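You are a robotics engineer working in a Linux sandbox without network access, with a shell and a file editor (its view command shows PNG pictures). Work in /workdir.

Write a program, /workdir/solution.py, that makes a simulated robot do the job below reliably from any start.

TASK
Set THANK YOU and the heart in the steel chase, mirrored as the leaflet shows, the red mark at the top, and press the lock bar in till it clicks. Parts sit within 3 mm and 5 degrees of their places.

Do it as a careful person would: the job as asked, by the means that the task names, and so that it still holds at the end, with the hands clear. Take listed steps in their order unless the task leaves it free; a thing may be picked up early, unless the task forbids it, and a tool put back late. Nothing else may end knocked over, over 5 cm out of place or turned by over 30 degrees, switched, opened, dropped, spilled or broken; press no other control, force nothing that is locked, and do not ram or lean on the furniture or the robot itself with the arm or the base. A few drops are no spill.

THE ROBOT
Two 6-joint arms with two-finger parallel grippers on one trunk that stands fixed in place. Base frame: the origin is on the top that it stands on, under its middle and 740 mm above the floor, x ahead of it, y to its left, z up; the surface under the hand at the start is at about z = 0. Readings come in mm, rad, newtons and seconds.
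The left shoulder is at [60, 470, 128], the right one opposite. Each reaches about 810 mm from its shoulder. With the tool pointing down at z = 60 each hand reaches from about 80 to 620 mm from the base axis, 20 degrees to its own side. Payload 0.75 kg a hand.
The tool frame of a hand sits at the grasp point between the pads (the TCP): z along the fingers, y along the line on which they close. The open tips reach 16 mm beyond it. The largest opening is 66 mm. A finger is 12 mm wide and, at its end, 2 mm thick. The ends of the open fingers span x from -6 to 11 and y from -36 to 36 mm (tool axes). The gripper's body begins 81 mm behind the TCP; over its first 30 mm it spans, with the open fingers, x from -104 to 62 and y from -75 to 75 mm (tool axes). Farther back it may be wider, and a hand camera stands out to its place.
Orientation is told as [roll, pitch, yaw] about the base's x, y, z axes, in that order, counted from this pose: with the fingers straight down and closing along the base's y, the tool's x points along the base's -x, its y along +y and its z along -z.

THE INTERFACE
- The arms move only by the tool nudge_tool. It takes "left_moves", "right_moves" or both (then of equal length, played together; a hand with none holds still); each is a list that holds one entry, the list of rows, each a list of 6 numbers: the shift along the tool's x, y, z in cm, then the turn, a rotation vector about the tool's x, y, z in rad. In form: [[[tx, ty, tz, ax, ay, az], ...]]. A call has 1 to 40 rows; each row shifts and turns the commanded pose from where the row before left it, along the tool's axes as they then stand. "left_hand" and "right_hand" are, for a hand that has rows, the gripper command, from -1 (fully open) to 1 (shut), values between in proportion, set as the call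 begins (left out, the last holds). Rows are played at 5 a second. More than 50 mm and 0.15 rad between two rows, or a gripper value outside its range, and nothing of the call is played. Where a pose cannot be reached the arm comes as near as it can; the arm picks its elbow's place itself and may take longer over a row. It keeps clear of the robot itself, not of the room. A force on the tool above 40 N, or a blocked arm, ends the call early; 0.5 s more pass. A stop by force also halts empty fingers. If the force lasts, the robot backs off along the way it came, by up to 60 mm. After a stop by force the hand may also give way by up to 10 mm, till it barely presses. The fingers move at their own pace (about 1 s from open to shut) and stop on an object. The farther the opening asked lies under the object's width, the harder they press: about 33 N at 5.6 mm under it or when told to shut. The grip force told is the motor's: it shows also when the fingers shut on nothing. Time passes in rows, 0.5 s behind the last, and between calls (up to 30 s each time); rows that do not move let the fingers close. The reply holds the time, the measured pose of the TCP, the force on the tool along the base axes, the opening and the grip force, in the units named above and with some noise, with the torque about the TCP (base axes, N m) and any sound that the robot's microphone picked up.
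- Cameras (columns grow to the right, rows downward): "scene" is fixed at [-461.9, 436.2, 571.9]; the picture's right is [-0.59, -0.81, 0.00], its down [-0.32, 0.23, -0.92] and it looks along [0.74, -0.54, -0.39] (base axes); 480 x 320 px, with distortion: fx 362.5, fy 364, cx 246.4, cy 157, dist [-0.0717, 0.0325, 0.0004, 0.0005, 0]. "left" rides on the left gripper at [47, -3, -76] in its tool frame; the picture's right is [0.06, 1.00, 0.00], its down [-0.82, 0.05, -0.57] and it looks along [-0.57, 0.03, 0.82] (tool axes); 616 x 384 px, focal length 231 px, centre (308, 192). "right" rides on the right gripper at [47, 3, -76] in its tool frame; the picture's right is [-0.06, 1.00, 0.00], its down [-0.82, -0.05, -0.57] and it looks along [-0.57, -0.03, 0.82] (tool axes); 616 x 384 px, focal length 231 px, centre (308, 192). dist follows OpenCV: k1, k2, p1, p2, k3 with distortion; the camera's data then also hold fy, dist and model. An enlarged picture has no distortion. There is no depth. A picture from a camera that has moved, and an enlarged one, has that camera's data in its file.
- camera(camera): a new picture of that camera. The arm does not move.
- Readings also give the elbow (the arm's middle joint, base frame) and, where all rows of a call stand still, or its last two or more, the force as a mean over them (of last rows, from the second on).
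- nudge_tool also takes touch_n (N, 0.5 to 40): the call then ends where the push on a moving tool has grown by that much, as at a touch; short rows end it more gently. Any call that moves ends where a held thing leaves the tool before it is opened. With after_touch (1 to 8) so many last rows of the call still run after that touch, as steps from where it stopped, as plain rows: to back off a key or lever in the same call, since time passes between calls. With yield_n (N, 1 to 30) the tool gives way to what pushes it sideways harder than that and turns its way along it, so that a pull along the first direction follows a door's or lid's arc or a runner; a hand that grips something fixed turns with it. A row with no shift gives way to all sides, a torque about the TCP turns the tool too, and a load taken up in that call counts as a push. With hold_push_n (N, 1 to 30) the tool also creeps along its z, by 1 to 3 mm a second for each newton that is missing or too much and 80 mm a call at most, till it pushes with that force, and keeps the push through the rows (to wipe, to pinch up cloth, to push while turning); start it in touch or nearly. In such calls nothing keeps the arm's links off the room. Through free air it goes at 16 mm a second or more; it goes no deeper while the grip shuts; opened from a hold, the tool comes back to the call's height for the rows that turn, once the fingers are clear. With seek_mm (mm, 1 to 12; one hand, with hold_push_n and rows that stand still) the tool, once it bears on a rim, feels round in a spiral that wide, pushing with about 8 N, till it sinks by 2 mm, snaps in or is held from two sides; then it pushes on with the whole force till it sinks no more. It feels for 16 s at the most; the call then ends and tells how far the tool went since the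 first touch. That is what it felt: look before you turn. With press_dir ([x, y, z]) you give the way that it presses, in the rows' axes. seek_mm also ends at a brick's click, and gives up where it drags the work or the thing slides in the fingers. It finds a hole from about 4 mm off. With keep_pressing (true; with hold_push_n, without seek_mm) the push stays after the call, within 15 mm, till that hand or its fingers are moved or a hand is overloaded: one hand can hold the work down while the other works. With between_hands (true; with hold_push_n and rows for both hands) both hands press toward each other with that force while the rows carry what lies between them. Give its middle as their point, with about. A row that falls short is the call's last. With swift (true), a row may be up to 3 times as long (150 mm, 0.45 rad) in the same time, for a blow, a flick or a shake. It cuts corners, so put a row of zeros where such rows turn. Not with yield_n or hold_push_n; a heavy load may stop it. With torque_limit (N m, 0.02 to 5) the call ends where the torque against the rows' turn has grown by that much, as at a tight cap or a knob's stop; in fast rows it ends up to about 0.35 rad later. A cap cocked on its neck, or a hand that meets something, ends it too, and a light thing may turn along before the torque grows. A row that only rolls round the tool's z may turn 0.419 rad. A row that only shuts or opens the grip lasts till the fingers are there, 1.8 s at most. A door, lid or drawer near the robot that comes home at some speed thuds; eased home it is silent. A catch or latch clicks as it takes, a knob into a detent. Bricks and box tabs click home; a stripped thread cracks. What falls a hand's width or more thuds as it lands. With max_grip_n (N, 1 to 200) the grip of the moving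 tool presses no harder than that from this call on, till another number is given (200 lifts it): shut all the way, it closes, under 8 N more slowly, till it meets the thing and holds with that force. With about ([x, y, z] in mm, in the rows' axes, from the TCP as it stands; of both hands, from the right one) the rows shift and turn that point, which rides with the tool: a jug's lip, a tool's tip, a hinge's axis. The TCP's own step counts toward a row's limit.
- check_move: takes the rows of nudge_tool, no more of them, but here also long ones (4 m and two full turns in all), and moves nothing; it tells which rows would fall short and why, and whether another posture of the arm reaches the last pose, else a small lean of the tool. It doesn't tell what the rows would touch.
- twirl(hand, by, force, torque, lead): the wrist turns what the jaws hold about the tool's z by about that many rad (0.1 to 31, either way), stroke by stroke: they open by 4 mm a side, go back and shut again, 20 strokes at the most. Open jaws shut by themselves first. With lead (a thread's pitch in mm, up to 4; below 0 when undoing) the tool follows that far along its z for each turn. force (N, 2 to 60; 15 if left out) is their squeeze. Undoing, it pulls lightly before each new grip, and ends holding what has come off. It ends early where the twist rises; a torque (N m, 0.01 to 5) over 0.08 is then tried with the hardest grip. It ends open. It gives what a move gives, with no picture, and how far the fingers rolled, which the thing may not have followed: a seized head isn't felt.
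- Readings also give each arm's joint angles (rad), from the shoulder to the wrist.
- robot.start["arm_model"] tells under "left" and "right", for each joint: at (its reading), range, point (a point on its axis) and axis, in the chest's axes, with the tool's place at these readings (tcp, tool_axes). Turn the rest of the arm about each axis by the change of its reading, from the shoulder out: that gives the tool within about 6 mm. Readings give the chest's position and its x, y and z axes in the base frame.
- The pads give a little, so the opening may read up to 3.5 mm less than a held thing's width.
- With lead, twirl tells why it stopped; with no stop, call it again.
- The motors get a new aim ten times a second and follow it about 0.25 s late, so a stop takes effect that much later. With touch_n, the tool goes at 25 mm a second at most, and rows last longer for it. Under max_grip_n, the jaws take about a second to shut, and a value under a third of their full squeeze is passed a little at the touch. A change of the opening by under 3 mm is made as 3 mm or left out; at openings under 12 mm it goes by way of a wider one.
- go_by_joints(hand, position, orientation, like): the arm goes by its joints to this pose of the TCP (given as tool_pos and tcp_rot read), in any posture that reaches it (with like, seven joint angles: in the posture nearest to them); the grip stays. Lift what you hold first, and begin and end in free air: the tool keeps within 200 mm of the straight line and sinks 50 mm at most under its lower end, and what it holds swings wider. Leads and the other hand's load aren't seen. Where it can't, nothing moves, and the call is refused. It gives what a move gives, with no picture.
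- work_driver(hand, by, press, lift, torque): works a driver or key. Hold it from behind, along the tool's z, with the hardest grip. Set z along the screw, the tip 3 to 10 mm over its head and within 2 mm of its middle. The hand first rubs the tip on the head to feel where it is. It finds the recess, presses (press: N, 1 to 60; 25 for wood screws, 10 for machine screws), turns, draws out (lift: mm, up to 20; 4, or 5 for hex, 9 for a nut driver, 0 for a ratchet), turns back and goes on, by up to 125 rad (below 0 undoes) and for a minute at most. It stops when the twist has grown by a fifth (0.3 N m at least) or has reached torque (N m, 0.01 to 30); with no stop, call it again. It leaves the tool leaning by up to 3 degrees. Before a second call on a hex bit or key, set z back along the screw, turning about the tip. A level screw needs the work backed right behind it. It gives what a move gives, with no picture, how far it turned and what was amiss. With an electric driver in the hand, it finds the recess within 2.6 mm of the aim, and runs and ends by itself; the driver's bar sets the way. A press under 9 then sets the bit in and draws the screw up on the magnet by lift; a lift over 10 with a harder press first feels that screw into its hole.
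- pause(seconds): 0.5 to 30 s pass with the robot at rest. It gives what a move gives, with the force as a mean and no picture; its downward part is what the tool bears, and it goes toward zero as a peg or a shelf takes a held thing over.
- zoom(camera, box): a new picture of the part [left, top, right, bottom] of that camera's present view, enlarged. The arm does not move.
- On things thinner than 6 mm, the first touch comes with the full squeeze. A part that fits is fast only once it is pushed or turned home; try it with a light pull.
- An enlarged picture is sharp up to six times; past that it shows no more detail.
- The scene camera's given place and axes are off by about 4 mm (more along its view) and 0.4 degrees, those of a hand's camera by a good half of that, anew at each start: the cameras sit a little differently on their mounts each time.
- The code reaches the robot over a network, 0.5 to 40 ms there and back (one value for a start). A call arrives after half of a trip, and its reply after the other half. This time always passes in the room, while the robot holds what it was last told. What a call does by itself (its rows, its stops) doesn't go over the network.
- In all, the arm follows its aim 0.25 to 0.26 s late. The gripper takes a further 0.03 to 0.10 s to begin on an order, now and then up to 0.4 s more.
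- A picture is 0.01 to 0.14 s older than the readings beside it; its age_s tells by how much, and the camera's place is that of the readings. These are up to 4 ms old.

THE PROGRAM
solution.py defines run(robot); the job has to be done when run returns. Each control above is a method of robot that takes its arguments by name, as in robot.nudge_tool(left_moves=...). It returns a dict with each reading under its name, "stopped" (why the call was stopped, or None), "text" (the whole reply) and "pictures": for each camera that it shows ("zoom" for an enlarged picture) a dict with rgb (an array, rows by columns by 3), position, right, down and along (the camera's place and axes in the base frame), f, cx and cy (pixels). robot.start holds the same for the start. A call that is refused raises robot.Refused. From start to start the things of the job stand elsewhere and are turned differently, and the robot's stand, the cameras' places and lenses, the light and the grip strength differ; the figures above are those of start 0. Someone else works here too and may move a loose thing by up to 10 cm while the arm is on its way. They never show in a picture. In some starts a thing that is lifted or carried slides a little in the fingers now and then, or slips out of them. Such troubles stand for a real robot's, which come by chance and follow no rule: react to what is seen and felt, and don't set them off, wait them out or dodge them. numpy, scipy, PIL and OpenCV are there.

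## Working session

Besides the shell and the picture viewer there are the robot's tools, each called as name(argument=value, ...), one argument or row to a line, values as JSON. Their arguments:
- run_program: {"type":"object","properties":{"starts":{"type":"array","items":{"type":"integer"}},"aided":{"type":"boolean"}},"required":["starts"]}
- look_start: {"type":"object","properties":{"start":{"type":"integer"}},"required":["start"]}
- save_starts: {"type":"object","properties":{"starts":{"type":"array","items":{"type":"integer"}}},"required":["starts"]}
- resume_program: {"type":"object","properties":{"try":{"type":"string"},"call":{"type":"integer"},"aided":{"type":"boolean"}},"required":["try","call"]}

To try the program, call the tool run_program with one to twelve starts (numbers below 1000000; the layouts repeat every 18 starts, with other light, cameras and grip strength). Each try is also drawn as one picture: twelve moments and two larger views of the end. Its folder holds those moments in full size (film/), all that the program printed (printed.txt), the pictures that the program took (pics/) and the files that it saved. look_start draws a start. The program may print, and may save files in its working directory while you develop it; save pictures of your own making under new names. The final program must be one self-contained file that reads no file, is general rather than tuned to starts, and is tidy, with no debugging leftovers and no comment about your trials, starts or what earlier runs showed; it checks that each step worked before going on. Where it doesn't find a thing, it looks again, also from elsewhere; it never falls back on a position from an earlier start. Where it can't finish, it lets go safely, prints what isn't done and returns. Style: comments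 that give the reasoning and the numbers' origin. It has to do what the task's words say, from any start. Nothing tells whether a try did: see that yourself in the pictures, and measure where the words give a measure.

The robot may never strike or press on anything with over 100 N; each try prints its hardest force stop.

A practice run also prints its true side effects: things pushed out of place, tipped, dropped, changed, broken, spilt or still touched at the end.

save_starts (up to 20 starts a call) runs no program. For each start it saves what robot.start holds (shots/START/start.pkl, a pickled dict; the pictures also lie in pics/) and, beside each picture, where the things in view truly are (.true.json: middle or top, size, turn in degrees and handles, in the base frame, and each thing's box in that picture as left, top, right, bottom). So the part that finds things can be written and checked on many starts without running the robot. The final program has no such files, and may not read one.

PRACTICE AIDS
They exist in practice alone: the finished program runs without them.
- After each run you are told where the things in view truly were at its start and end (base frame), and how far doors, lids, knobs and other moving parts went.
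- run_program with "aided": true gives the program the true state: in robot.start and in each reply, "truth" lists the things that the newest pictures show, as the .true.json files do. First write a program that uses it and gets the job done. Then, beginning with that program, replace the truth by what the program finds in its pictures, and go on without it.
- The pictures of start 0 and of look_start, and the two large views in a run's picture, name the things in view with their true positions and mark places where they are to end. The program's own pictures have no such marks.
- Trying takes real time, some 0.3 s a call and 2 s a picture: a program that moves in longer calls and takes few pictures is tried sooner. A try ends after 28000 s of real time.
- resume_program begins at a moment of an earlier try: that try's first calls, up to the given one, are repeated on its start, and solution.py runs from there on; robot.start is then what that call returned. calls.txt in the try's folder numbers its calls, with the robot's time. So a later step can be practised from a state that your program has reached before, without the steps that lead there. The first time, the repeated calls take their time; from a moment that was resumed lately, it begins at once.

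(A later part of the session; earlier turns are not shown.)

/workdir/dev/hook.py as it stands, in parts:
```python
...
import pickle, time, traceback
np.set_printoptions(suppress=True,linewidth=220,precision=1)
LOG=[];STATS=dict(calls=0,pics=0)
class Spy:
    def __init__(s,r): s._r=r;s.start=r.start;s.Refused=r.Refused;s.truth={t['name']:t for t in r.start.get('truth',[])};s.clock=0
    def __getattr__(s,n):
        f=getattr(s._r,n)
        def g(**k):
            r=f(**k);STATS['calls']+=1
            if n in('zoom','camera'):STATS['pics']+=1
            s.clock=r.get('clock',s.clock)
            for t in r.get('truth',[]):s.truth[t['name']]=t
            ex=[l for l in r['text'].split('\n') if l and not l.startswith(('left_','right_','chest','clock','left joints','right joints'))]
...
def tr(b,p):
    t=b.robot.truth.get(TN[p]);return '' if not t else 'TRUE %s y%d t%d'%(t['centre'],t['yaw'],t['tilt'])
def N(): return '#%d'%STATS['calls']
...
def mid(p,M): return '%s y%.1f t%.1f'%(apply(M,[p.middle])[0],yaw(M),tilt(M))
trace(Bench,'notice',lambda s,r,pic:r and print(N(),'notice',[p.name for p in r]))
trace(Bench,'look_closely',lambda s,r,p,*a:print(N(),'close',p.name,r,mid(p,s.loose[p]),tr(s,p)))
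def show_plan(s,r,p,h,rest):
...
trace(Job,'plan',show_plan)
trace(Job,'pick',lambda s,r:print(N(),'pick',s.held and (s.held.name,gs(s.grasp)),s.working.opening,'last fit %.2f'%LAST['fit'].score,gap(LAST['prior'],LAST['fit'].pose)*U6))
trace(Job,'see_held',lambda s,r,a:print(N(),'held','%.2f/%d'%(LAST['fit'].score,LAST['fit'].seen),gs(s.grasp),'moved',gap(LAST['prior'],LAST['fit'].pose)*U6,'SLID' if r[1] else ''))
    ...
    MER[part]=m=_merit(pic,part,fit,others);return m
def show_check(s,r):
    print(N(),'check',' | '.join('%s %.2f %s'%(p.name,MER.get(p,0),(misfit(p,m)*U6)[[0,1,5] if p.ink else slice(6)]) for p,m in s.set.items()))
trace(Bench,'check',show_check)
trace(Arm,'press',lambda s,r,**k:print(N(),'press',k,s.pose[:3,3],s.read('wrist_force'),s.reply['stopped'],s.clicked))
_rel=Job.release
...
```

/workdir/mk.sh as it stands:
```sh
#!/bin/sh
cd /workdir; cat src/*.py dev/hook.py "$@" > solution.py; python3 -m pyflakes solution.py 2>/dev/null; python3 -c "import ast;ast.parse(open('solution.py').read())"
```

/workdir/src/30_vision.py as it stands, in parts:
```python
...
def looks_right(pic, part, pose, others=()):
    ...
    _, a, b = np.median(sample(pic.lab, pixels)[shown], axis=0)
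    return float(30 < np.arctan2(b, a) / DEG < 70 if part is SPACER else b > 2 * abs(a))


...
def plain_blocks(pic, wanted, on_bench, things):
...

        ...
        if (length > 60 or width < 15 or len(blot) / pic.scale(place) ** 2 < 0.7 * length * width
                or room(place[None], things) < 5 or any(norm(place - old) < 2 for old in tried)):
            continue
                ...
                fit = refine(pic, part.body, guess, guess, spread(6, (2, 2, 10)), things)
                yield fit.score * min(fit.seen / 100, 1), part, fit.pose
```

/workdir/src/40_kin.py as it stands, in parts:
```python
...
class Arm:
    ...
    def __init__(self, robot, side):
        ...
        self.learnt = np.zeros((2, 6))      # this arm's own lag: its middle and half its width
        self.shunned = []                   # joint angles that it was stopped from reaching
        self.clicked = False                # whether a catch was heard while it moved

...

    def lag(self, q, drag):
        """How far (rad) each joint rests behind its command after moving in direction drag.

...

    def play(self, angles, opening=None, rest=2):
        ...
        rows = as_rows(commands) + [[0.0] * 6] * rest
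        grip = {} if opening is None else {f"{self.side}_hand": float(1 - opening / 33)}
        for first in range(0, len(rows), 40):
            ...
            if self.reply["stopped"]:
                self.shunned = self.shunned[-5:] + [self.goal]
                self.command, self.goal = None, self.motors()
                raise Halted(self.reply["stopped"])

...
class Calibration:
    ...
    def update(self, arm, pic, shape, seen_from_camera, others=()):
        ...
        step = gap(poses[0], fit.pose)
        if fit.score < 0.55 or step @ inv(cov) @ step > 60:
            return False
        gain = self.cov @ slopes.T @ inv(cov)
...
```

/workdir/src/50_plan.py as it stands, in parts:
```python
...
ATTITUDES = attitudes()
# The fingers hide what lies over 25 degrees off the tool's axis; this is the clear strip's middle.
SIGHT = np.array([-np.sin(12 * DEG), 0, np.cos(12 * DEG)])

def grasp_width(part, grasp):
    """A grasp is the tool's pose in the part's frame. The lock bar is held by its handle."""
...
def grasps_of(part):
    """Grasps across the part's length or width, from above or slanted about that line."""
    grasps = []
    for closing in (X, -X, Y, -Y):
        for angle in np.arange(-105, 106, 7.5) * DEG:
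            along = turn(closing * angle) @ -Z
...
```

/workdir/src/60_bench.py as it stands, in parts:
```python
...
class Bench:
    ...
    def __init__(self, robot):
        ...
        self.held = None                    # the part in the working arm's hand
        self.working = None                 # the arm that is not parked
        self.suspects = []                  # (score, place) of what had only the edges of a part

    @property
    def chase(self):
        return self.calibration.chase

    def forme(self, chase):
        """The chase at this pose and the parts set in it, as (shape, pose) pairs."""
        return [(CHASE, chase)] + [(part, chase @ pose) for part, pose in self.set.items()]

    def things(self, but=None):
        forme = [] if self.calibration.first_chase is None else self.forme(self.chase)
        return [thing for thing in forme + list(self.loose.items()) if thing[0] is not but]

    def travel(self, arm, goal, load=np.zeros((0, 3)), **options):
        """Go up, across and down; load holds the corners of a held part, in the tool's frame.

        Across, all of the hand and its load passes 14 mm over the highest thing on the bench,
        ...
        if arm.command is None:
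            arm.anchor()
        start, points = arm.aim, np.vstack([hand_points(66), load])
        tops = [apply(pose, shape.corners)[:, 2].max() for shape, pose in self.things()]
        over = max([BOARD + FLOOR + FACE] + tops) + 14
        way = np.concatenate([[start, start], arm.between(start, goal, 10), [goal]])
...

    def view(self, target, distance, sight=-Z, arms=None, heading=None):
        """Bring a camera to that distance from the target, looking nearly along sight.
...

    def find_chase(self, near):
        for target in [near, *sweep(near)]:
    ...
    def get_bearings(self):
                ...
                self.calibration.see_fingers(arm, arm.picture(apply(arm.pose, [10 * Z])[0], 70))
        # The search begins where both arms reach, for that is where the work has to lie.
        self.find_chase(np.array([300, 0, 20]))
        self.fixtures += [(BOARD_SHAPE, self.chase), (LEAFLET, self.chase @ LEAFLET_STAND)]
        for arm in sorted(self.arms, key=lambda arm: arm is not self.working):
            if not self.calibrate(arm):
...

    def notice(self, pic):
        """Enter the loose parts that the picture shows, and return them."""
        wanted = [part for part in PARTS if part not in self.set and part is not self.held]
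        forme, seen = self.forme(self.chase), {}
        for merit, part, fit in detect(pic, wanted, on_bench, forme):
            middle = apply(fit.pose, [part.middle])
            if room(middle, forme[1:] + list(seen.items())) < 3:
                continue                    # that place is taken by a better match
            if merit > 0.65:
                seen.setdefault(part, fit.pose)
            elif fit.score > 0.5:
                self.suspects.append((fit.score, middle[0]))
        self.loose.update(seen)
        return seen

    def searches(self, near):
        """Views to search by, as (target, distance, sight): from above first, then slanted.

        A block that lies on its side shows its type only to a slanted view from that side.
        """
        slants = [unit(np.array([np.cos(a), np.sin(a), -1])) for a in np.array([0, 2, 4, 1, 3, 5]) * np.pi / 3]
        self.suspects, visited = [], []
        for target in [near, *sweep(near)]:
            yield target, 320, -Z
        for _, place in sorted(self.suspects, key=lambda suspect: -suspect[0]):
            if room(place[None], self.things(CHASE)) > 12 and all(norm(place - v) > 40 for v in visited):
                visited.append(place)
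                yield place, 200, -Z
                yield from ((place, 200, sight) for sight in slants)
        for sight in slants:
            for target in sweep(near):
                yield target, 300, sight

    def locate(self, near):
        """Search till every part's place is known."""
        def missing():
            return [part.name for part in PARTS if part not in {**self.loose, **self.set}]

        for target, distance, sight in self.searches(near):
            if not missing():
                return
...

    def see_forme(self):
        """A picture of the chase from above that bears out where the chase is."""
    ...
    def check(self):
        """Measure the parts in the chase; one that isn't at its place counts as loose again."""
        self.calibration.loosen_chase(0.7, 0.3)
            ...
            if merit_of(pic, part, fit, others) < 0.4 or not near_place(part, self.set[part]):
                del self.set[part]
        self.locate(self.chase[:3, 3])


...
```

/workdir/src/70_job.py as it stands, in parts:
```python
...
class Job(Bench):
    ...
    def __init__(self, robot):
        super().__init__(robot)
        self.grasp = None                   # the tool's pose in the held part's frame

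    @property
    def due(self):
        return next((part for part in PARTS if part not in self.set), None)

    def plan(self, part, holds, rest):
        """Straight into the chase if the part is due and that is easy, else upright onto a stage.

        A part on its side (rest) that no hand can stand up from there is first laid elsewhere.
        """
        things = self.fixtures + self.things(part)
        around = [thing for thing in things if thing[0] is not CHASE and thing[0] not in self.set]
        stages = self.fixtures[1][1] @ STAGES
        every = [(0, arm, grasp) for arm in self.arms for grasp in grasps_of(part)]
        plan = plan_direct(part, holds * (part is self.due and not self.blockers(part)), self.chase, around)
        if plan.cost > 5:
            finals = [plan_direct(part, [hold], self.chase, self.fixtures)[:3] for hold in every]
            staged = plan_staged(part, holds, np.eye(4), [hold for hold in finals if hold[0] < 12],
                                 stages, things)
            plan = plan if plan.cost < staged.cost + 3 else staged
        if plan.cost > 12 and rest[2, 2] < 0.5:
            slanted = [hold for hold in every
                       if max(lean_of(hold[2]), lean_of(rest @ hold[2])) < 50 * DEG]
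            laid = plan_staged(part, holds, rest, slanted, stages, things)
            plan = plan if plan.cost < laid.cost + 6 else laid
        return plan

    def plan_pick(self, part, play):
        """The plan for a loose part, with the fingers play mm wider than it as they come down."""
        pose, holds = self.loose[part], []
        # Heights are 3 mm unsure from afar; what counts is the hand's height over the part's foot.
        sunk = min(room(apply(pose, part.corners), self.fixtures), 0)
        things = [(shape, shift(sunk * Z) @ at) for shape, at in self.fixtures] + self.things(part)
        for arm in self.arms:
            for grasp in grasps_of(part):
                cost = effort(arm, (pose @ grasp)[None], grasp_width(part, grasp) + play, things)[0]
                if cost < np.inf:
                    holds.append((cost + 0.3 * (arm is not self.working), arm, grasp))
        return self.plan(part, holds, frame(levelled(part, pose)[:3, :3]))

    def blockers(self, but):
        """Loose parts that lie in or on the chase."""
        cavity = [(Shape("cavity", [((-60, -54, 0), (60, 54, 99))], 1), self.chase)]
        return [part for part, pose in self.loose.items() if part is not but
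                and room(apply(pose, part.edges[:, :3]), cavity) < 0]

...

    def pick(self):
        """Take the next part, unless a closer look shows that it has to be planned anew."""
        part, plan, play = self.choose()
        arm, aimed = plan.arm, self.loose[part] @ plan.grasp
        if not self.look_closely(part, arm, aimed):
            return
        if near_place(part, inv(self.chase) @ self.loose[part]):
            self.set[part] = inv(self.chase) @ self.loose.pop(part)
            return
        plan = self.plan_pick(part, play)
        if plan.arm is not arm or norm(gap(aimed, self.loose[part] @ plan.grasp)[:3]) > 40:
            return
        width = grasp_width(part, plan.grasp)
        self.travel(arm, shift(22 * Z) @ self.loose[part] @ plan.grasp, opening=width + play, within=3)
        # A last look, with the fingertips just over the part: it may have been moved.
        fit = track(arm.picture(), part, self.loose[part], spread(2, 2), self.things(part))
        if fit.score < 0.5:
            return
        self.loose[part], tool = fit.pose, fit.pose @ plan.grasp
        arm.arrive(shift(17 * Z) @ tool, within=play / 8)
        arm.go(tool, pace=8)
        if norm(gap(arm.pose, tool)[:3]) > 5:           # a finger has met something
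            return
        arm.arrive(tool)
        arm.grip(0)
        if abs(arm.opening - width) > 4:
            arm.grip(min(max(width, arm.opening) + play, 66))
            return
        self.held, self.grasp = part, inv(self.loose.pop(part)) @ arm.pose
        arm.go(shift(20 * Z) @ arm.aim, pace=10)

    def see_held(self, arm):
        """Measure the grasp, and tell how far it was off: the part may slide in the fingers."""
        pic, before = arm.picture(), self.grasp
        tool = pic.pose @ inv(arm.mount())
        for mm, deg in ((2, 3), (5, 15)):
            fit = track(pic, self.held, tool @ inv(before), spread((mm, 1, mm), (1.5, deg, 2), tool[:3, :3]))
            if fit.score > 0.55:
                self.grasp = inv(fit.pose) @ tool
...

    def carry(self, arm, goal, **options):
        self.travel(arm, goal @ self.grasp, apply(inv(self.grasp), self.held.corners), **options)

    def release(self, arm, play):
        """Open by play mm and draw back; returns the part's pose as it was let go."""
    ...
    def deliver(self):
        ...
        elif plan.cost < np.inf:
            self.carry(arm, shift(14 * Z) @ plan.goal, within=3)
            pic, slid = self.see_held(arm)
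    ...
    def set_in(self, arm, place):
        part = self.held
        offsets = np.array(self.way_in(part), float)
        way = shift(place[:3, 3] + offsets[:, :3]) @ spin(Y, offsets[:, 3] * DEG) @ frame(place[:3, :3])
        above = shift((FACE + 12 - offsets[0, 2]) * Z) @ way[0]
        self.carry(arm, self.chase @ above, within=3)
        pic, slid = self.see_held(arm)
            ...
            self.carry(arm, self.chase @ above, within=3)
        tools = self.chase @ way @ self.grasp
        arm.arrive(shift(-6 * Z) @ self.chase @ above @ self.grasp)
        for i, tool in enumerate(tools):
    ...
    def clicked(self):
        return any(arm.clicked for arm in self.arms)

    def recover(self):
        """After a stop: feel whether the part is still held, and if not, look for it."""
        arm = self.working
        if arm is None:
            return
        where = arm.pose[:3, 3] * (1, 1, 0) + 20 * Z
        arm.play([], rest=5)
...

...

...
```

```bash
cd /workdir; cat > dev/t_a.py <<'E'
exec(open('/workdir/dev/base.py').read())
ims=[]
for run in ('008_start9','008_start3','008_start12','008_start15','008_start2'):
  L=load(run);pics=[e for e in L if e['kind']=='pic' and 30<e['n']<86];truth=pics[-1]['truth']
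  for nm in ('lock bar','spacer'):
    part=P[nm];tgt=np.array([v for k,v in truth.items() if TN.get(k) is part][0]['centre'])
    for e in pics:
        p=mkpic(e);px=p.project(tgt[None])
        if not p.clear(px)[0]: continue
        D=detect(p,[part],on_bench)
        out=[]
        for m,_,f in D[:1]:
            pts=apply(f.pose,np.mgrid[-50:50:21j,0:1,6:7].reshape(3,-1).T);lab=np.median(sample(p.lab,p.project(pts)),0)
            out.append('m%.2f s%.2f seen%d d%.0f t%d hue %.0f %s'%(m,f.score,f.seen,norm(apply(f.pose,[part.middle])[0]-tgt),tilt(f.pose),np.degrees(np.arctan2(lab[2],lab[1])),lab))
        print(run,nm,e['n'],px.round(),out)
        if run=='008_start9': 
            im=p.rgb.copy()
            if D: overlay(im,p,part,D[0][2].pose)
            ims.append(im)
sheet(ims[:4],'pics/a.png',2)
E
python3 dev/t_a.py
```

```text
008_start9 lock bar 39 [[377. 377.]] ['m0.00 s0.68 seen362 d9 t93 hue 84 [87.65  3.79 35.71]']
008_start9 lock bar 43 [[ 8. 93.]] ['m0.38 s0.32 seen407 d12 t1 hue 82 [63.97  8.12 57.73]']
008_start9 lock bar 45 [[391. 116.]] ['m1.11 s0.93 seen505 d6 t95 hue 82 [57.71  8.21 56.11]']
008_start9 spacer 31 [[556. 142.]] ['m1.12 s0.93 seen380 d13 t0 hue 61 [35.57 12.14 22.15]']
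008_start9 spacer 33 [[305. 315.]] ['m1.20 s1.00 seen420 d10 t0 hue 64 [33.11 13.72 27.65]']
008_start9 spacer 51 [[144. 240.]] ['m1.17 s0.98 seen420 d9 t0 hue 62 [34.3  13.09 24.79]']
008_start3 lock bar 43 [[214. 147.]] ['m0.93 s0.77 seen505 d7 t93 hue 80 [70.67 10.8  63.09]']
008_start3 spacer 31 [[318. 364.]] ['m1.14 s0.95 seen377 d15 t0 hue 64 [37.58 13.41 27.31]']
008_start3 spacer 56 [[361. 244.]] ['m1.20 s1.00 seen390 d2 t3 hue 62 [32.88 14.81 27.79]']
008_start12 lock bar 41 [[ 38. 202.]] ['m1.03 s0.86 seen362 d11 t93 hue 77 [65.15 13.89 58.69]']
008_start12 lock bar 43 [[321. 210.]] ['m1.19 s0.99 seen417 d11 t93 hue 77 [66.6  13.57 57.95]']
008_start12 spacer 31 [[196. 308.]] ['m0.00 s0.36 seen305 d313 t0 hue 73 [49.65  7.56 25.4 ]']
008_start12 spacer 49 [[191. 100.]] ['m1.17 s0.98 seen420 d15 t0 hue 56 [28.6  13.78 20.75]']
008_start15 lock bar 31 [[294. 376.]] ['m0.46 s0.38 seen337 d16 t3 hue 78 [48.41  7.69 37.03]']
008_start15 lock bar 43 [[ 26. 225.]] ['m1.04 s0.87 seen392 d5 t93 hue 77 [67.43 13.89 59.27]']
008_start15 lock bar 45 [[296. 199.]] ['m1.08 s0.90 seen550 d5 t94 hue 78 [74.88 13.06 60.79]']
008_start15 spacer 31 [[535. 156.]] ['m1.10 s0.92 seen420 d6 t0 hue 58 [39.52 16.93 26.82]']
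008_start15 spacer 33 [[299. 313.]] ['m1.12 s0.93 seen390 d7 t0 hue 61 [34.37 16.23 28.85]']
008_start15 spacer 51 [[138. 238.]] ['m1.20 s1.00 seen377 d5 t0 hue 60 [32.75 15.17 26.41]']
008_start2 lock bar 41 [[232. 226.]] ['m0.93 s0.77 seen500 d5 t94 hue 80 [81.74  9.53 55.22]']
008_start2 lock bar 47 [[582. 251.]] ['m0.99 s0.82 seen392 d4 t96 hue 82 [53.86  7.74 53.17]']
008_start2 spacer 31 [[310. 349.]] ['m1.11 s0.93 seen420 d13 t0 hue 63 [43.68 15.82 30.58]']
008_start2 spacer 57 [[356. 334.]] []
008_start2 spacer 63 [[242. 329.]] ['m1.06 s0.88 seen250 d6 t0 hue 60 [58.48 14.88 26.05]']
```

View /workdir/pics/a.png

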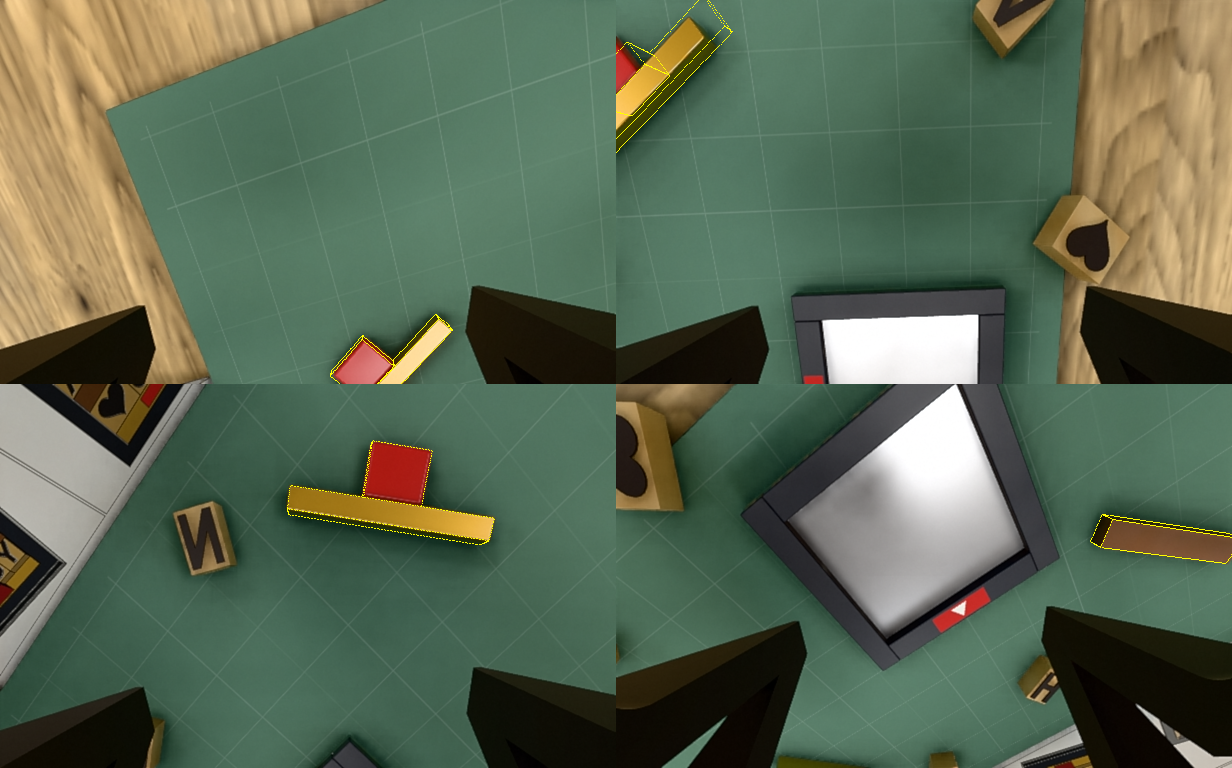

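```bash
cd /workdir; python3 - <<'E'
def sub(s,a,b,new):
    i=s.index(a);j=s.index(b,i) if b else len(s)
    return s[:i]+new+s[j:]
def rep(s,a,b):
    assert s.count(a)==1,(a,s.count(a));return s.replace(a,b)
p='src/30_vision.py';s=open(p).read()
s=rep(s,"30 < np.arctan2(b, a) / DEG < 70","30 < np.arctan2(b, a) / DEG < 73")
s=rep(s,'''                yield fit.score * min(fit.seen / 100, 1), part, fit.pose
''','''                if fit.seen > 100 and room(apply(fit.pose, [part.middle]), things) > 5:
                    yield fit.score, part, fit.pose
''')
s=rep(s,'''                or room(place[None], things) < 5 or any(''','''                or any(''')
open(p,'w').write(s)

p='src/40_kin.py';s=open(p).read()
s=rep(s,'''        if fit.score < 0.55 or step @ inv(cov) @ step > 60:
''','''        # A view of few edges scores low; that will do where it only confirms the estimate.
        if fit.score < (0.4 if norm(step[:3]) < 1.2 else 0.55) or step @ inv(cov) @ step > 60:
''')
s=rep(s,'''{f"{self.side}_hand": float(1 - opening / 33)}''','''{f"{self.side}_hand": max(1 - float(opening) / 33, -1)}''')
open(p,'w').write(s)

p='src/50_plan.py';s=open(p).read()
s=sub(s,"# The fingers hide what lies","def grasp_width",'''# Lines of sight in the tool's frame: along the middle of the strip that the fingers leave
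# clear, 12 degrees off their direction, and through the gap between them, 36 degrees off.
OVER_FINGERS, BETWEEN_FINGERS = turn(np.outer((-12 * DEG, -36 * DEG), Y)) @ Z


''')
s=rep(s,"np.arange(-105, 106, 7.5)","np.arange(-180, 180, 7.5)")
s=rep(s,'''"""Grasps across the part's length or width, from above or slanted about that line."""''','''"""Grasps across the part's length or width, from every side round that line."""''')
open(p,'w').write(s)

p='src/60_bench.py';s=open(p).read()
s=rep(s,'''        self.working = None                 # the arm that is not parked
        self.suspects = []                  # (score, place) of what had only the edges of a part
''','''        self.grasp = None                   # the tool's pose in the held part's frame
        self.working = None                 # the arm that is not parked
        self.near = np.array([300, 0, 20])  # where a search begins; at first where both arms reach
''')
s=rep(s,'''    def forme(self, chase):''','''    @property
    def missing(self):
        return [part for part in PARTS if part not in [*self.loose, *self.set, self.held]]

    def hand_and_load(self):
        """Points over the open hand and the corners of what it holds, in the tool's frame."""
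        load = [apply(inv(self.grasp), self.held.corners)] if self.held else []
        return np.vstack([hand_points(66)] + load)

    def forme(self, chase):''')
s=rep(s,'''    def travel(self, arm, goal, load=np.zeros((0, 3)), **options):
        """Go up, across and down; load holds the corners of a held part, in the tool's frame.
''','''    def travel(self, arm, goal, **options):
        """Go up, across and down.
''')
s=rep(s,"start, points = arm.aim, np.vstack([hand_points(66), load])","start, points = arm.aim, self.hand_and_load()")
s=sub(s,"    def view(self","    def find_chase",'''    def view(self, target, distance, sight=-Z, arms=None, heading=None, line=OVER_FINGERS):
        """Bring a camera to that distance from the target, looking nearly along sight.

        heading is the wish for the tool's x. Returns the arm, or None if neither gets there.
        """
        best, sights, hand = (np.inf, None, None), ATTITUDES @ line, self.hand_and_load()
        for arm in arms or ([self.working] if self.held else self.arms):
            poses = frame(ATTITUDES, target - distance * sights - ATTITUDES @ arm.mount()[:3, 3])
            # Nothing on the bench stands 65 mm high; a hand that would come lower stays farther off.
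            low = np.maximum(65 - apply(poses, hand)[..., 2].min(1), 0)
            poses = shift(sights * (low / sights[:, 2])[:, None]) @ poses
            cost = 0.3 * arm.strain(poses) + (norm(sights - sight, axis=1) / 0.25) ** 2
            cost += 0.3 * abs(arm.motors_for(poses) - arm.goal).max(1) + (arm is not self.working)
            if heading is not None:
                cost += (norm(ATTITUDES[:, :, 0] - heading, axis=1) / 0.4) ** 2
            cost[room(apply(poses, hand), self.fixtures) < 20] = np.inf
            if cost.min() < best[0]:
                best = (cost.min(), arm, poses[cost.argmin()])
        _, arm, pose = best
        if arm:
            try:
                self.travel(arm, pose, opening=None if self.held else 66, within=30, rest=3)
            except Halted:
                if self.held:
                    raise
                return None
        return arm

''')
s=rep(s,'''        # The search begins where both arms reach, for that is where the work has to lie.
        self.find_chase(np.array([300, 0, 20]))
        self.fixtures += [(BOARD_SHAPE, self.chase), (LEAFLET, self.chase @ LEAFLET_STAND)]
''','''        self.find_chase(self.near)
        self.fixtures[1:] = [(BOARD_SHAPE, self.chase), (LEAFLET, self.chase @ LEAFLET_STAND)]
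''')
s=sub(s,"    def notice(self","    def see_forme",'''    def notice(self, pic):
        """Enter the loose parts that the picture shows, and return them."""
        wanted = [part for part in PARTS if part not in self.set and part is not self.held]
        forme, seen = self.forme(self.chase), {}
        for merit, part, fit in detect(pic, wanted, on_bench, forme):
            # A place that a better match has taken can't hold another part.
            if merit > 0.65 and room(apply(fit.pose, [part.middle]), forme[1:] + list(seen.items())) > 3:
                seen.setdefault(part, fit.pose)
        self.loose.update(seen)
        return seen

    def scan(self, target, distance, span, **options):
        """Look for parts round the target, if any is missing; returns a list of the picture."""
        arm = self.missing and self.view(target, distance, **options)
        if not arm:
            return []
        pic = arm.picture(target, span)
        self.notice(pic)
        pic.blurs.clear()
        return [pic]

    def plainest(self, pictures):
        """What in the pictures has the body of a missing block, as plain_blocks, the best first."""
        wanted = [part for part in self.missing if part.ink]
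        found = [entry for pic in pictures for entry in plain_blocks(pic, wanted, on_bench, self.things())]
        return sorted(found, key=lambda entry: -entry[0])

    def inspect(self, middle):
        """Look for the type of a block that shows none from above, from each of its sides."""
        above = self.plainest(self.scan(middle, 190, 110))
        if not above or above[0][0] < 0.6:
            return
        score, part, pose = above[0]
        middle, missing = apply(pose, [part.middle])[0], self.missing
        for side in np.vstack([pose[:3, :3].T[::-1], -pose[:3, :3].T[::-1]]):
            if abs(side[2]) < 0.7 and self.missing == missing:
                self.scan(middle, 220, 110, sight=unit(-1.2 * side - Z), line=BETWEEN_FINGERS)
        down = [entry for entry in above if entry[2][2, 2] < -0.7]
        if self.missing == missing and down and down[0][0] > 0.8:
            self.loose[down[0][1]] = down[0][2]

    def locate(self):
        """Search till every part's place is known: from above first, in the end also slanting."""
        pictures = [pic for target in [self.near, *sweep(self.near)] for pic in self.scan(target, 320, 240)]
        visited = []
        for score, part, pose in self.plainest(pictures):
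            middle = apply(pose, [part.middle])[0]
            if score > 0.5 and len(visited) < 8 and all(norm(middle - old) > 25 for old in visited):
                visited.append(middle)
                self.inspect(middle)
        for sight in (unit(-X - Z), unit(X - Z)):
            for target in sweep(self.near):
                self.scan(target, 300, 220, sight=sight, line=BETWEEN_FINGERS)
        if self.missing:
            raise Unfinished("not found: " + ", ".join(part.name for part in self.missing))

    def look_closely(self, part, arm, tool):
        """See the part from just behind a tool pose, so that the same errors hold for both.

        A part that isn't there counts as missing.
        """
        self.near, span = apply(self.loose[part], [part.middle])[0], 70 + part.size[0]
        if not self.view(self.near, 100 + 0.6 * span, tool[:3, :3] @ OVER_FINGERS, [arm], tool[:3, 0]):
            return False
        pic, last = arm.picture(self.near, span), self.loose.pop(part)
        if part not in self.notice(pic):
            fit = track(pic, part, last, spread(4, 4), self.things())
            hidden = part.ink and not faces(pic, fit.pose)
            if (fit.score if hidden else merit_of(pic, part, fit, self.things())) > 0.5:
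                self.loose[part] = fit.pose
        return part in self.loose

''')
s=rep(s,'''one that isn't at its place counts as loose again."""''','''one that isn't at its place counts as missing."""''')
s=rep(s,'''                del self.set[part]
        self.locate(self.chase[:3, 3])
''','''                del self.set[part]
                self.near = self.chase[:3, 3]
''')
open(p,'w').write(s)

p='src/70_job.py';s=open(p).read()
s=rep(s,'''        self.grasp = None                   # the tool's pose in the held part's frame
''','''        self.presses = 0                    # on the lock bar since it was last put in
''')
s=sub(s,"    def plan(self","    def blockers",'''    def plan(self, part, holds, rest):
        """Straight into the chase if the part is due and that is easy, else upright onto a stage.

        rest is how the part lies. If no hand can stand it up from there, it is first laid on its
        side elsewhere.
        """
        things = self.fixtures + self.things(part)
        around = [thing for thing in things if thing[0] is not CHASE and thing[0] not in self.set]
        stages = self.fixtures[1][1] @ STAGES
        every = [(0, arm, grasp) for arm in self.arms for grasp in grasps_of(part)]
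        plan = plan_direct(part, holds * (part is self.due and not self.blockers(part)), self.chase, around)
        if plan.cost > 5:
            finals = [plan_direct(part, [hold], self.chase, self.fixtures)[:3] for hold in every]
            staged = plan_staged(part, holds, np.eye(4), [hold for hold in finals if hold[0] < 12],
                                 stages, things)
            plan = plan if plan.cost < staged.cost + 3 else staged
        if plan.cost > 12 and rest[2, 2] < 0.5:
            for side in [rest] if rest[2, 2] > -0.5 else frame(turn(90 * DEG * np.array([X, -X, Y, -Y]))):
                slanted = [hold for hold in every
                           if max(lean_of(hold[2]), lean_of(side @ hold[2])) < 50 * DEG]
                laid = plan_staged(part, holds, side, slanted, stages, things)
                plan = min(plan, laid._replace(cost=laid.cost + 6), key=lambda plan: plan.cost)
        return plan

    def plan_pick(self, part, play, change=0.3):
        """The plan for a loose part, with the fingers play mm wider than it as they come down.

        change is the cost of bringing in the other arm.
        """
        pose, holds = self.loose[part], []
        # Heights are 3 mm unsure from afar; what counts is the hand's height over the part's foot.
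        sunk = min(room(apply(pose, part.corners), self.fixtures), 0)
        things = [(shape, shift(sunk * Z) @ at) for shape, at in self.fixtures] + self.things(part)
        for grasp in grasps_of(part):
            for arm in self.arms * int(lean_of(pose @ grasp) < 70 * DEG):
                cost = effort(arm, (pose @ grasp)[None], grasp_width(part, grasp) + play, things)[0]
                if cost < np.inf:
                    holds.append((cost + change * (arm is not self.working), arm, grasp))
        return self.plan(part, holds, frame(levelled(part, pose)[:3, :3]))

''')
s=sub(s,"    def pick(self","    def see_held",'''    def pick(self):
        """Take the next part, unless a closer look shows that it has to be planned anew."""
        part, plan, play = self.choose()
        arm, aimed = plan.arm, self.loose[part] @ plan.grasp
        if not self.look_closely(part, arm, aimed):
            if part in self.loose:
                arm.shun(aimed)
        elif near_place(part, inv(self.chase) @ self.loose[part]) and not self.presses:
            self.set[part] = inv(self.chase) @ self.loose.pop(part)
        else:
            plan = self.plan_pick(part, play, change=2)
            if plan.arm is arm and norm(gap(aimed, self.loose[part] @ plan.grasp)[:3]) < 40:
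                if not self.take(part, arm, plan.grasp, play):
                    arm.shun(self.loose[part] @ plan.grasp)

    def take(self, part, arm, grasp, play):
        """Come down round the part, shut the fingers and lift it; tells whether that worked."""
        width = grasp_width(part, grasp)
        self.travel(arm, shift(22 * Z) @ self.loose[part] @ grasp, opening=width + play, within=3)
        # A last look, with the fingertips just over the part: it may have been moved.
        fit = track(arm.picture(), part, self.loose[part], spread(2, 2), self.things(part))
        if fit.score < 0.5:
            return False
        self.loose[part], tool = fit.pose, fit.pose @ grasp
        arm.arrive(shift(17 * Z) @ tool, within=play / 8)
        arm.go(tool, pace=8)
        if norm(gap(arm.pose, tool)[:3]) > 5:           # a finger has met something
            return False
        arm.arrive(tool)
        arm.grip(0)
        if abs(arm.opening - width) > 4:
            arm.grip(max(width, arm.opening) + play)
            return False
        self.held, self.grasp, self.presses = part, inv(self.loose.pop(part)) @ arm.pose, 0
        arm.go(shift(20 * Z) @ arm.aim, pace=10)
        return True

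''')
s=sub(s,"    def carry(self","    def release","")
s=rep(s,"self.carry(arm, shift(14 * Z) @ plan.goal, within=3)","self.travel(arm, shift(14 * Z) @ plan.goal @ self.grasp, within=3)")
s=sub(s,"        self.carry(arm, self.chase @ above, within=3)","        tools = self.chase @ way",'''        for again in (False, True):
            self.travel(arm, self.chase @ above @ self.grasp, within=3)
            pic, slid = self.see_held(arm)
            if slid:
                return
            self.calibration.loosen_chase(0.3, 0.1)
            hiding = self.things(CHASE) + [(part, pic.pose @ inv(arm.mount()) @ inv(self.grasp))]
            if self.calibration.see_chase(arm, pic, hiding) or again:
                break
            self.see_forme()
''')
s=sub(s,"        arm.anchor()\n\n    @property\n    def clicked","    @property\n    def clicked",'''        self.presses += 1
        self.check()
        if self.presses > 1 and not self.clicked and LOCK in self.set:      # put it in anew
            self.loose[LOCK] = self.chase @ self.set.pop(LOCK)

''')
s=sub(s,"    def recover(self",None,'''    def recover(self):
        """After a stop: feel whether the part is still held; if not, it lies somewhere below."""
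        arm = self.working
        if self.held:
            self.near = arm.pose[:3, 3] * (1, 1, 0) + 20 * Z
            arm.play([], rest=5)
            if abs(arm.opening - grasp_width(self.held, self.grasp)) > 4:
                self.held = None
                self.check()

    def step(self):
        """Do the next thing; returns True when there is nothing more to do."""
        if self.held:
            self.deliver()
        elif self.clicked and self.due in (LOCK, None) or self.clicked and self.presses:
            return True
        elif self.missing:
            self.locate()
        elif SPACER in self.set and misfit(SPACER, self.set[SPACER])[1] < -3:
            self.push_spacer()
        elif self.due:
            self.pick()
        else:
            self.press_lock()
        return False

    def work(self):
        self.get_bearings()
        halted = False
        for _ in range(120):        # a smooth job takes about 30 steps
            try:
                if halted:
                    self.recover()
                halted = False
                if self.step():
                    return
            except Halted:
                halted = True
        raise Unfinished("too many attempts")

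    def withdraw(self):
        """Put down what is held and take the hands out of the way."""
        for _ in range(3):
            try:
                if self.held:
                    self.put_down(self.working)
                if self.working:
                    self.park(self.working)
                return
            except (Halted, Unfinished):
                continue

    def undone(self):
        """What the last look didn't find within the task's 3 mm and 5 degrees, and the click."""
        steps = {part: misfit(part, pose) for part, pose in self.set.items()}
        return ([f"the {part.name} isn't seen at its place" for part in PARTS if part not in steps
                 or norm(steps[part][:2]) > 3 or norm(steps[part][3:]) > 5 * DEG]
                + ["the lock bar hasn't clicked"] * (not self.clicked))


def run(robot):
    job = Job(robot)
    try:
        job.work()
    except (Unfinished, Halted, robot.Refused) as reason:
        print(f"Stopped: {reason}")
    job.withdraw()
    undone = job.undone()
    print("Not done: " + "; ".join(undone) if undone else "The type is set and the lock bar has clicked.")
''')
s=rep(s,"elif self.clicked and self.due in (LOCK, None) or self.clicked and self.presses:","elif self.clicked:")
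s=rep(s,'''        part = self.held
        offsets = ''','''        part, arm.clicked = self.held, False
        offsets = ''')
s=rep(s,'''        return any(arm.clicked for arm in self.arms)''','''        """Whether the catch has been heard; till the lock bar is in, no sound can mean that."""
        return self.lock_in and any(arm.clicked for arm in self.arms)''')
s=rep(s,'''        self.presses = 0                    # on the lock bar since it was last put in
''','''        self.lock_in = False                # whether the lock bar has been brought to its place
        self.presses = 0                    # on the lock bar since it was last taken
''')
s=rep(s,'''        part, arm.clicked = self.held, False
''','''        part = self.held
''')
s=rep(s,'''        tools = self.chase @ way @ self.grasp
''','''        tools, self.lock_in = self.chase @ way @ self.grasp, part is LOCK
''')
open(p,'w').write(s)
p='src/40_kin.py';s=open(p).read()
s=rep(s,'''    def lag(self, q, drag):''','''    def shun(self, pose):
        """Something failed at this tool pose, so for a while prefer other ways."""
        self.shunned = self.shunned[-7:] + [self.motors_for(pose)]

    def lag(self, q, drag):''')
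s=rep(s,"                self.shunned = self.shunned[-5:] + [self.goal]\n","                self.shun(self.aim)\n")
s=rep(s,"# joint angles that it was stopped from reaching","# joint angles at which something failed")
open(p,'w').write(s)
E
grep -n "clicked\|lock_in" src/*.py
```

```text
src/40_kin.py:64:        self.clicked = False                # whether a catch was heard while it moved
src/40_kin.py:68:        self.clicked |= bool(re.search("heard:.*(snap|click)", self.reply["text"]))
src/70_job.py:12:        self.lock_in = False                # whether the lock bar has been brought to its place
src/70_job.py:196:        tools, self.lock_in = self.chase @ way @ self.grasp, part is LOCK
src/70_job.py:233:            if not self.clicked:
src/70_job.py:235:        if not self.clicked:        # beyond 30 N only the command's depth presses; 40 N stop it
src/70_job.py:239:        if self.presses > 1 and not self.clicked and LOCK in self.set:      # put it in anew
src/70_job.py:243:    def clicked(self):
src/70_job.py:245:        return self.lock_in and any(arm.clicked for arm in self.arms)
src/70_job.py:261:        elif self.clicked:
src/70_job.py:304:                + ["the lock bar hasn't clicked"] * (not self.clicked))
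src/70_job.py:315:    print("Not done: " + "; ".join(undone) if undone else "The type is set and the lock bar has clicked.")
```

```bash
cd /workdir; python3 - <<'E'
def rep(s,a,b):
    assert s.count(a)==1,(a,s.count(a));return s.replace(a,b)
p='src/70_job.py';s=open(p).read()
s=rep(s,'''        self.lock_in = False                # whether the lock bar has been brought to its place
''','')
s=rep(s,"tools, self.lock_in = self.chase @ way @ self.grasp, part is LOCK","tools = self.chase @ way @ self.grasp")
s=rep(s,'''        """Whether the catch has been heard; till the lock bar is in, no sound can mean that."""
        return self.lock_in and any(''','''        """Whether the lock bar's catch has been heard; after that, nothing may be pulled at."""
        return any(''')
open(p,'w').write(s)
p='dev/hook.py';s=open(p).read()
s=rep(s,"t=b.robot.truth.get(TN[p])","t=b.arms[0].robot.truth.get(TN[p])")
s=rep(s,"trace(Bench,'notice',lambda s,r,pic:r and print(N(),'notice',[p.name for p in r]))\n","trace(Bench,'locate',lambda s,r:print(N(),'located',' '.join('%s%s t%d'%(p.name[:2],apply(m,[p.middle])[0].round().astype(int).tolist(),tilt(m)) for p,m in s.loose.items())))\ntrace(Bench,'inspect',lambda s,r,m:print(N(),'inspected',m,[p.name for p in s.missing]))\n")
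s=rep(s,"mid(p,s.loose[p]),tr(s,p)","p in s.loose and mid(p,s.loose[p]),tr(s,p)")
s=rep(s,"trace(Job,'pick',lambda s,r:print(N(),'pick',s.held and (s.held.name,gs(s.grasp)),s.working.opening,","trace(Job,'take',lambda s,r,*a:print(N(),'take',s.held and (s.held.name,gs(s.grasp)),s.working.opening,")
s=rep(s,'''            if n in('zoom','camera'):STATS['pics']+=1
''','''            if n in('zoom','camera'):STATS['pics']+=1
            if STATS['pics']>260 or STATS['calls']>1300: raise SystemError('dev budget')
''')
s=rep(s,'''def show_check(s,r):
    print(N(),'check',' | '.join('%s %.2f %s'%(p.name,MER.get(p,0),(misfit(p,m)*U6)[[0,1,5] if p.ink else slice(6)]) for p,m in s.set.items()))
''','''def show_check(s,r):
    L=list(s.set.items());L=L if LOCK in s.set else [e for i,e in enumerate(L) if i==len(L)-1 or MER.get(e[0],0)<0.65 or abs(misfit(*e)[:2]).max()>1.8]
    print(N(),'check',len(s.set),' | '.join('%s %.2f %s'%(p.name,MER.get(p,0),(misfit(p,m)*U6)[[0,1,5] if p.ink else slice(6)]) for p,m in L),'MISSING '+str([p.name for p in s.missing]) if s.missing else '')
''')
# keep the printed reply short: details go to a file
s=s.replace("np.set_printoptions(suppress=True,linewidth=220,precision=1)","""np.set_printoptions(suppress=True,linewidth=220,precision=1)
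import builtins,re as _re
OUT=open('trace.txt','w')
def print(*a,**k):
    t=' '.join(str(x) for x in a);OUT.write(t+'\\n');OUT.flush()
    if _re.search(r'RECOVER|SLID|MISSING|heard|stop|Stop|Not done|type is set|inspected|press|take None|close \\S+ False|calls',t): builtins.print(t[:220])""")
open(p,'w').write(s)
E
./mk.sh
```

```text
(no output)
```

run_program(
  starts=[2,3],
  aided=true,
)

```text
start 2: the program ran to its end; ended at 967 s after 425 calls; force stops 0; side effects: none; picture: runs/012_start2/film.png
truly, at the start (base frame, mm): letter t block middle [291.0, 369.0, 21.0], turned -3.0 degrees; letter h block middle [451.0, -162.0, 21.0], turned -121.0 degrees; letter a block middle [221.0, -293.0, 21.0], turned 135.0 degrees; letter n block middle [318.0, 266.0, 21.0], turned 16.0 degrees; letter k block middle [150.0, -236.0, 11.0], turned -119.0 degrees; letter o block middle [260.0, 310.0, 21.0], turned -150.0 degrees; letter u block middle [148.0, 61.0, 12.0], turned 17.0 degrees; heart block middle [86.0, -64.0, 12.0], turned 73.0 degrees; spacer bar middle [425.0, 269.0, 16.0], turned 88.0 degrees; lock bar middle [316.0, -163.0, 16.0], turned 125.0 degrees; steel chase middle [285.0, 50.0, 18.0], turned -90.0 degrees; wood type board middle [360.0, 50.0, 5.0], turned -90.0 degrees; wood type leaflet middle [637.0, 50.0, 133.0], turned -90.0 degrees
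truly, at the end (base frame, mm): letter t block middle [320.0, 2.0, 27.0], turned -90.0 degrees; letter h block middle [320.0, 23.0, 27.0], turned -90.0 degrees; letter a block middle [319.0, 46.0, 27.0], turned -90.0 degrees; letter n block middle [319.0, 71.0, 27.0], turned -90.0 degrees; letter k block middle [319.0, 93.0, 27.0], turned -90.0 degrees; letter y block middle [270.0, 5.0, 27.0], turned -90.0 degrees; letter o block middle [269.0, 29.0, 27.0], turned 90.0 degrees; letter u block middle [269.0, 51.0, 27.0], turned -90.0 degrees; heart block middle [269.0, 83.0, 27.0], turned -90.0 degrees; spacer bar middle [294.0, 49.0, 22.0], turned -90.0 degrees; lock bar middle [244.0, 49.0, 34.0], turned 90.0 degrees; squishy toy middle [300.0, -691.0, 186.0]; coin dish middle [450.0, -710.0, 167.0], turned 0.0 degrees; steel chase middle [286.0, 49.0, 18.0], turned -90.0 degrees; wood type board middle [360.0, 50.0, 5.0], turned -90.0 degrees
#96 inspected [ 148.4 -236.1    8.1] []
#96 inspected [427.3 313.1  24. ] []
#96 inspected [ 353.2 -343.9   16.9] []
#96 inspected [ 11.  -59.   15.2] []
#96 inspected [563.  182.   19.4] []
#96 inspected [ 556.8 -176.9   13. ] []
#419 press {'hold_push_n': 12} [247.1  45.   70.8] [-1.0, 0.1, 15.3] None False
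#420 press {'hold_push_n': 20} [247.2  44.6  70.8] [-2.1, 4.0, 21.3] None False
   [421 nudge_tool] ['heard: snap']
#421 press {'hold_push_n': 30} [247.   44.5  70. ] [-4.4, 8.5, 30.3] None True
The type is set and the lock bar has clicked.
{'calls': 425, 'pics': 95}

start 3: the program ran to its end; ended at 989 s after 427 calls; force stops 0; side effects: none; picture: runs/012_start3/film.png
truly, at the start (base frame, mm): letter t block middle [154.0, 220.0, 10.0], turned 45.0 degrees; letter h block middle [493.0, -2.0, 21.0], turned -174.0 degrees; letter a block middle [185.0, -332.0, 21.0], turned 88.0 degrees; letter n block middle [455.0, 55.0, 21.0], turned 156.0 degrees; letter k block middle [137.0, 142.0, 12.0], turned 120.0 degrees; letter y block middle [284.0, 232.0, 21.0], turned 91.0 degrees; letter o block middle [191.0, 88.0, 21.0], turned 172.0 degrees; letter u block middle [103.0, 14.0, 12.0], turned 93.0 degrees; spacer bar middle [414.0, 215.0, 16.0], turned -179.0 degrees; lock bar middle [495.0, -161.0, 16.0], turned 127.0 degrees; steel chase middle [285.0, 0.0, 18.0], turned -90.0 degrees; wood type board middle [360.0, 0.0, 5.0], turned -90.0 degrees; wood type leaflet middle [637.0, 0.0, 133.0], turned -90.0 degrees
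truly, at the end (base frame, mm): letter t block middle [320.0, -48.0, 27.0], turned -90.0 degrees; letter h block middle [320.0, -27.0, 27.0], turned -90.0 degrees; letter a block middle [320.0, -4.0, 27.0], turned -90.0 degrees; letter n block middle [320.0, 21.0, 27.0], turned 90.0 degrees; letter k block middle [320.0, 43.0, 27.0], turned -90.0 degrees; letter y block middle [270.0, -45.0, 27.0], turned -90.0 degrees; letter o block middle [270.0, -21.0, 27.0], turned 90.0 degrees; letter u block middle [270.0, 1.0, 27.0], turned -90.0 degrees; heart block middle [270.0, 32.0, 27.0], turned -90.0 degrees; spacer bar middle [295.0, -2.0, 22.0], turned 90.0 degrees; lock bar middle [245.0, -1.0, 34.0], turned -90.0 degrees; squishy toy middle [300.0, -741.0, 186.0]; coin dish middle [450.0, -760.0, 167.0], turned 0.0 degrees; steel chase middle [286.0, -1.0, 18.0], turned -90.0 degrees
#94 inspected [154.  217.2   7.5] []
#94 inspected [ 13.8 -55.6  14.2] []
#372 take None 46.0 last fit 0.24 [ 5.8 -4.1 -0.3  0.1  0.3  1.9]
#421 press {'hold_push_n': 12} [240.8  -3.4  72.1] [-0.1, 0.9, 12.9] None False
#422 press {'hold_push_n': 20} [241.   -2.9  72. ] [-2.2, -3.6, 22.7] None False
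   [423 nudge_tool] ['heard: snap']
#423 press {'hold_push_n': 30} [240.7  -2.7  70.9] [-4.5, -9.5, 32.3] None True
The type is set and the lock bar has clicked.
{'calls': 427, 'pics': 100}
```

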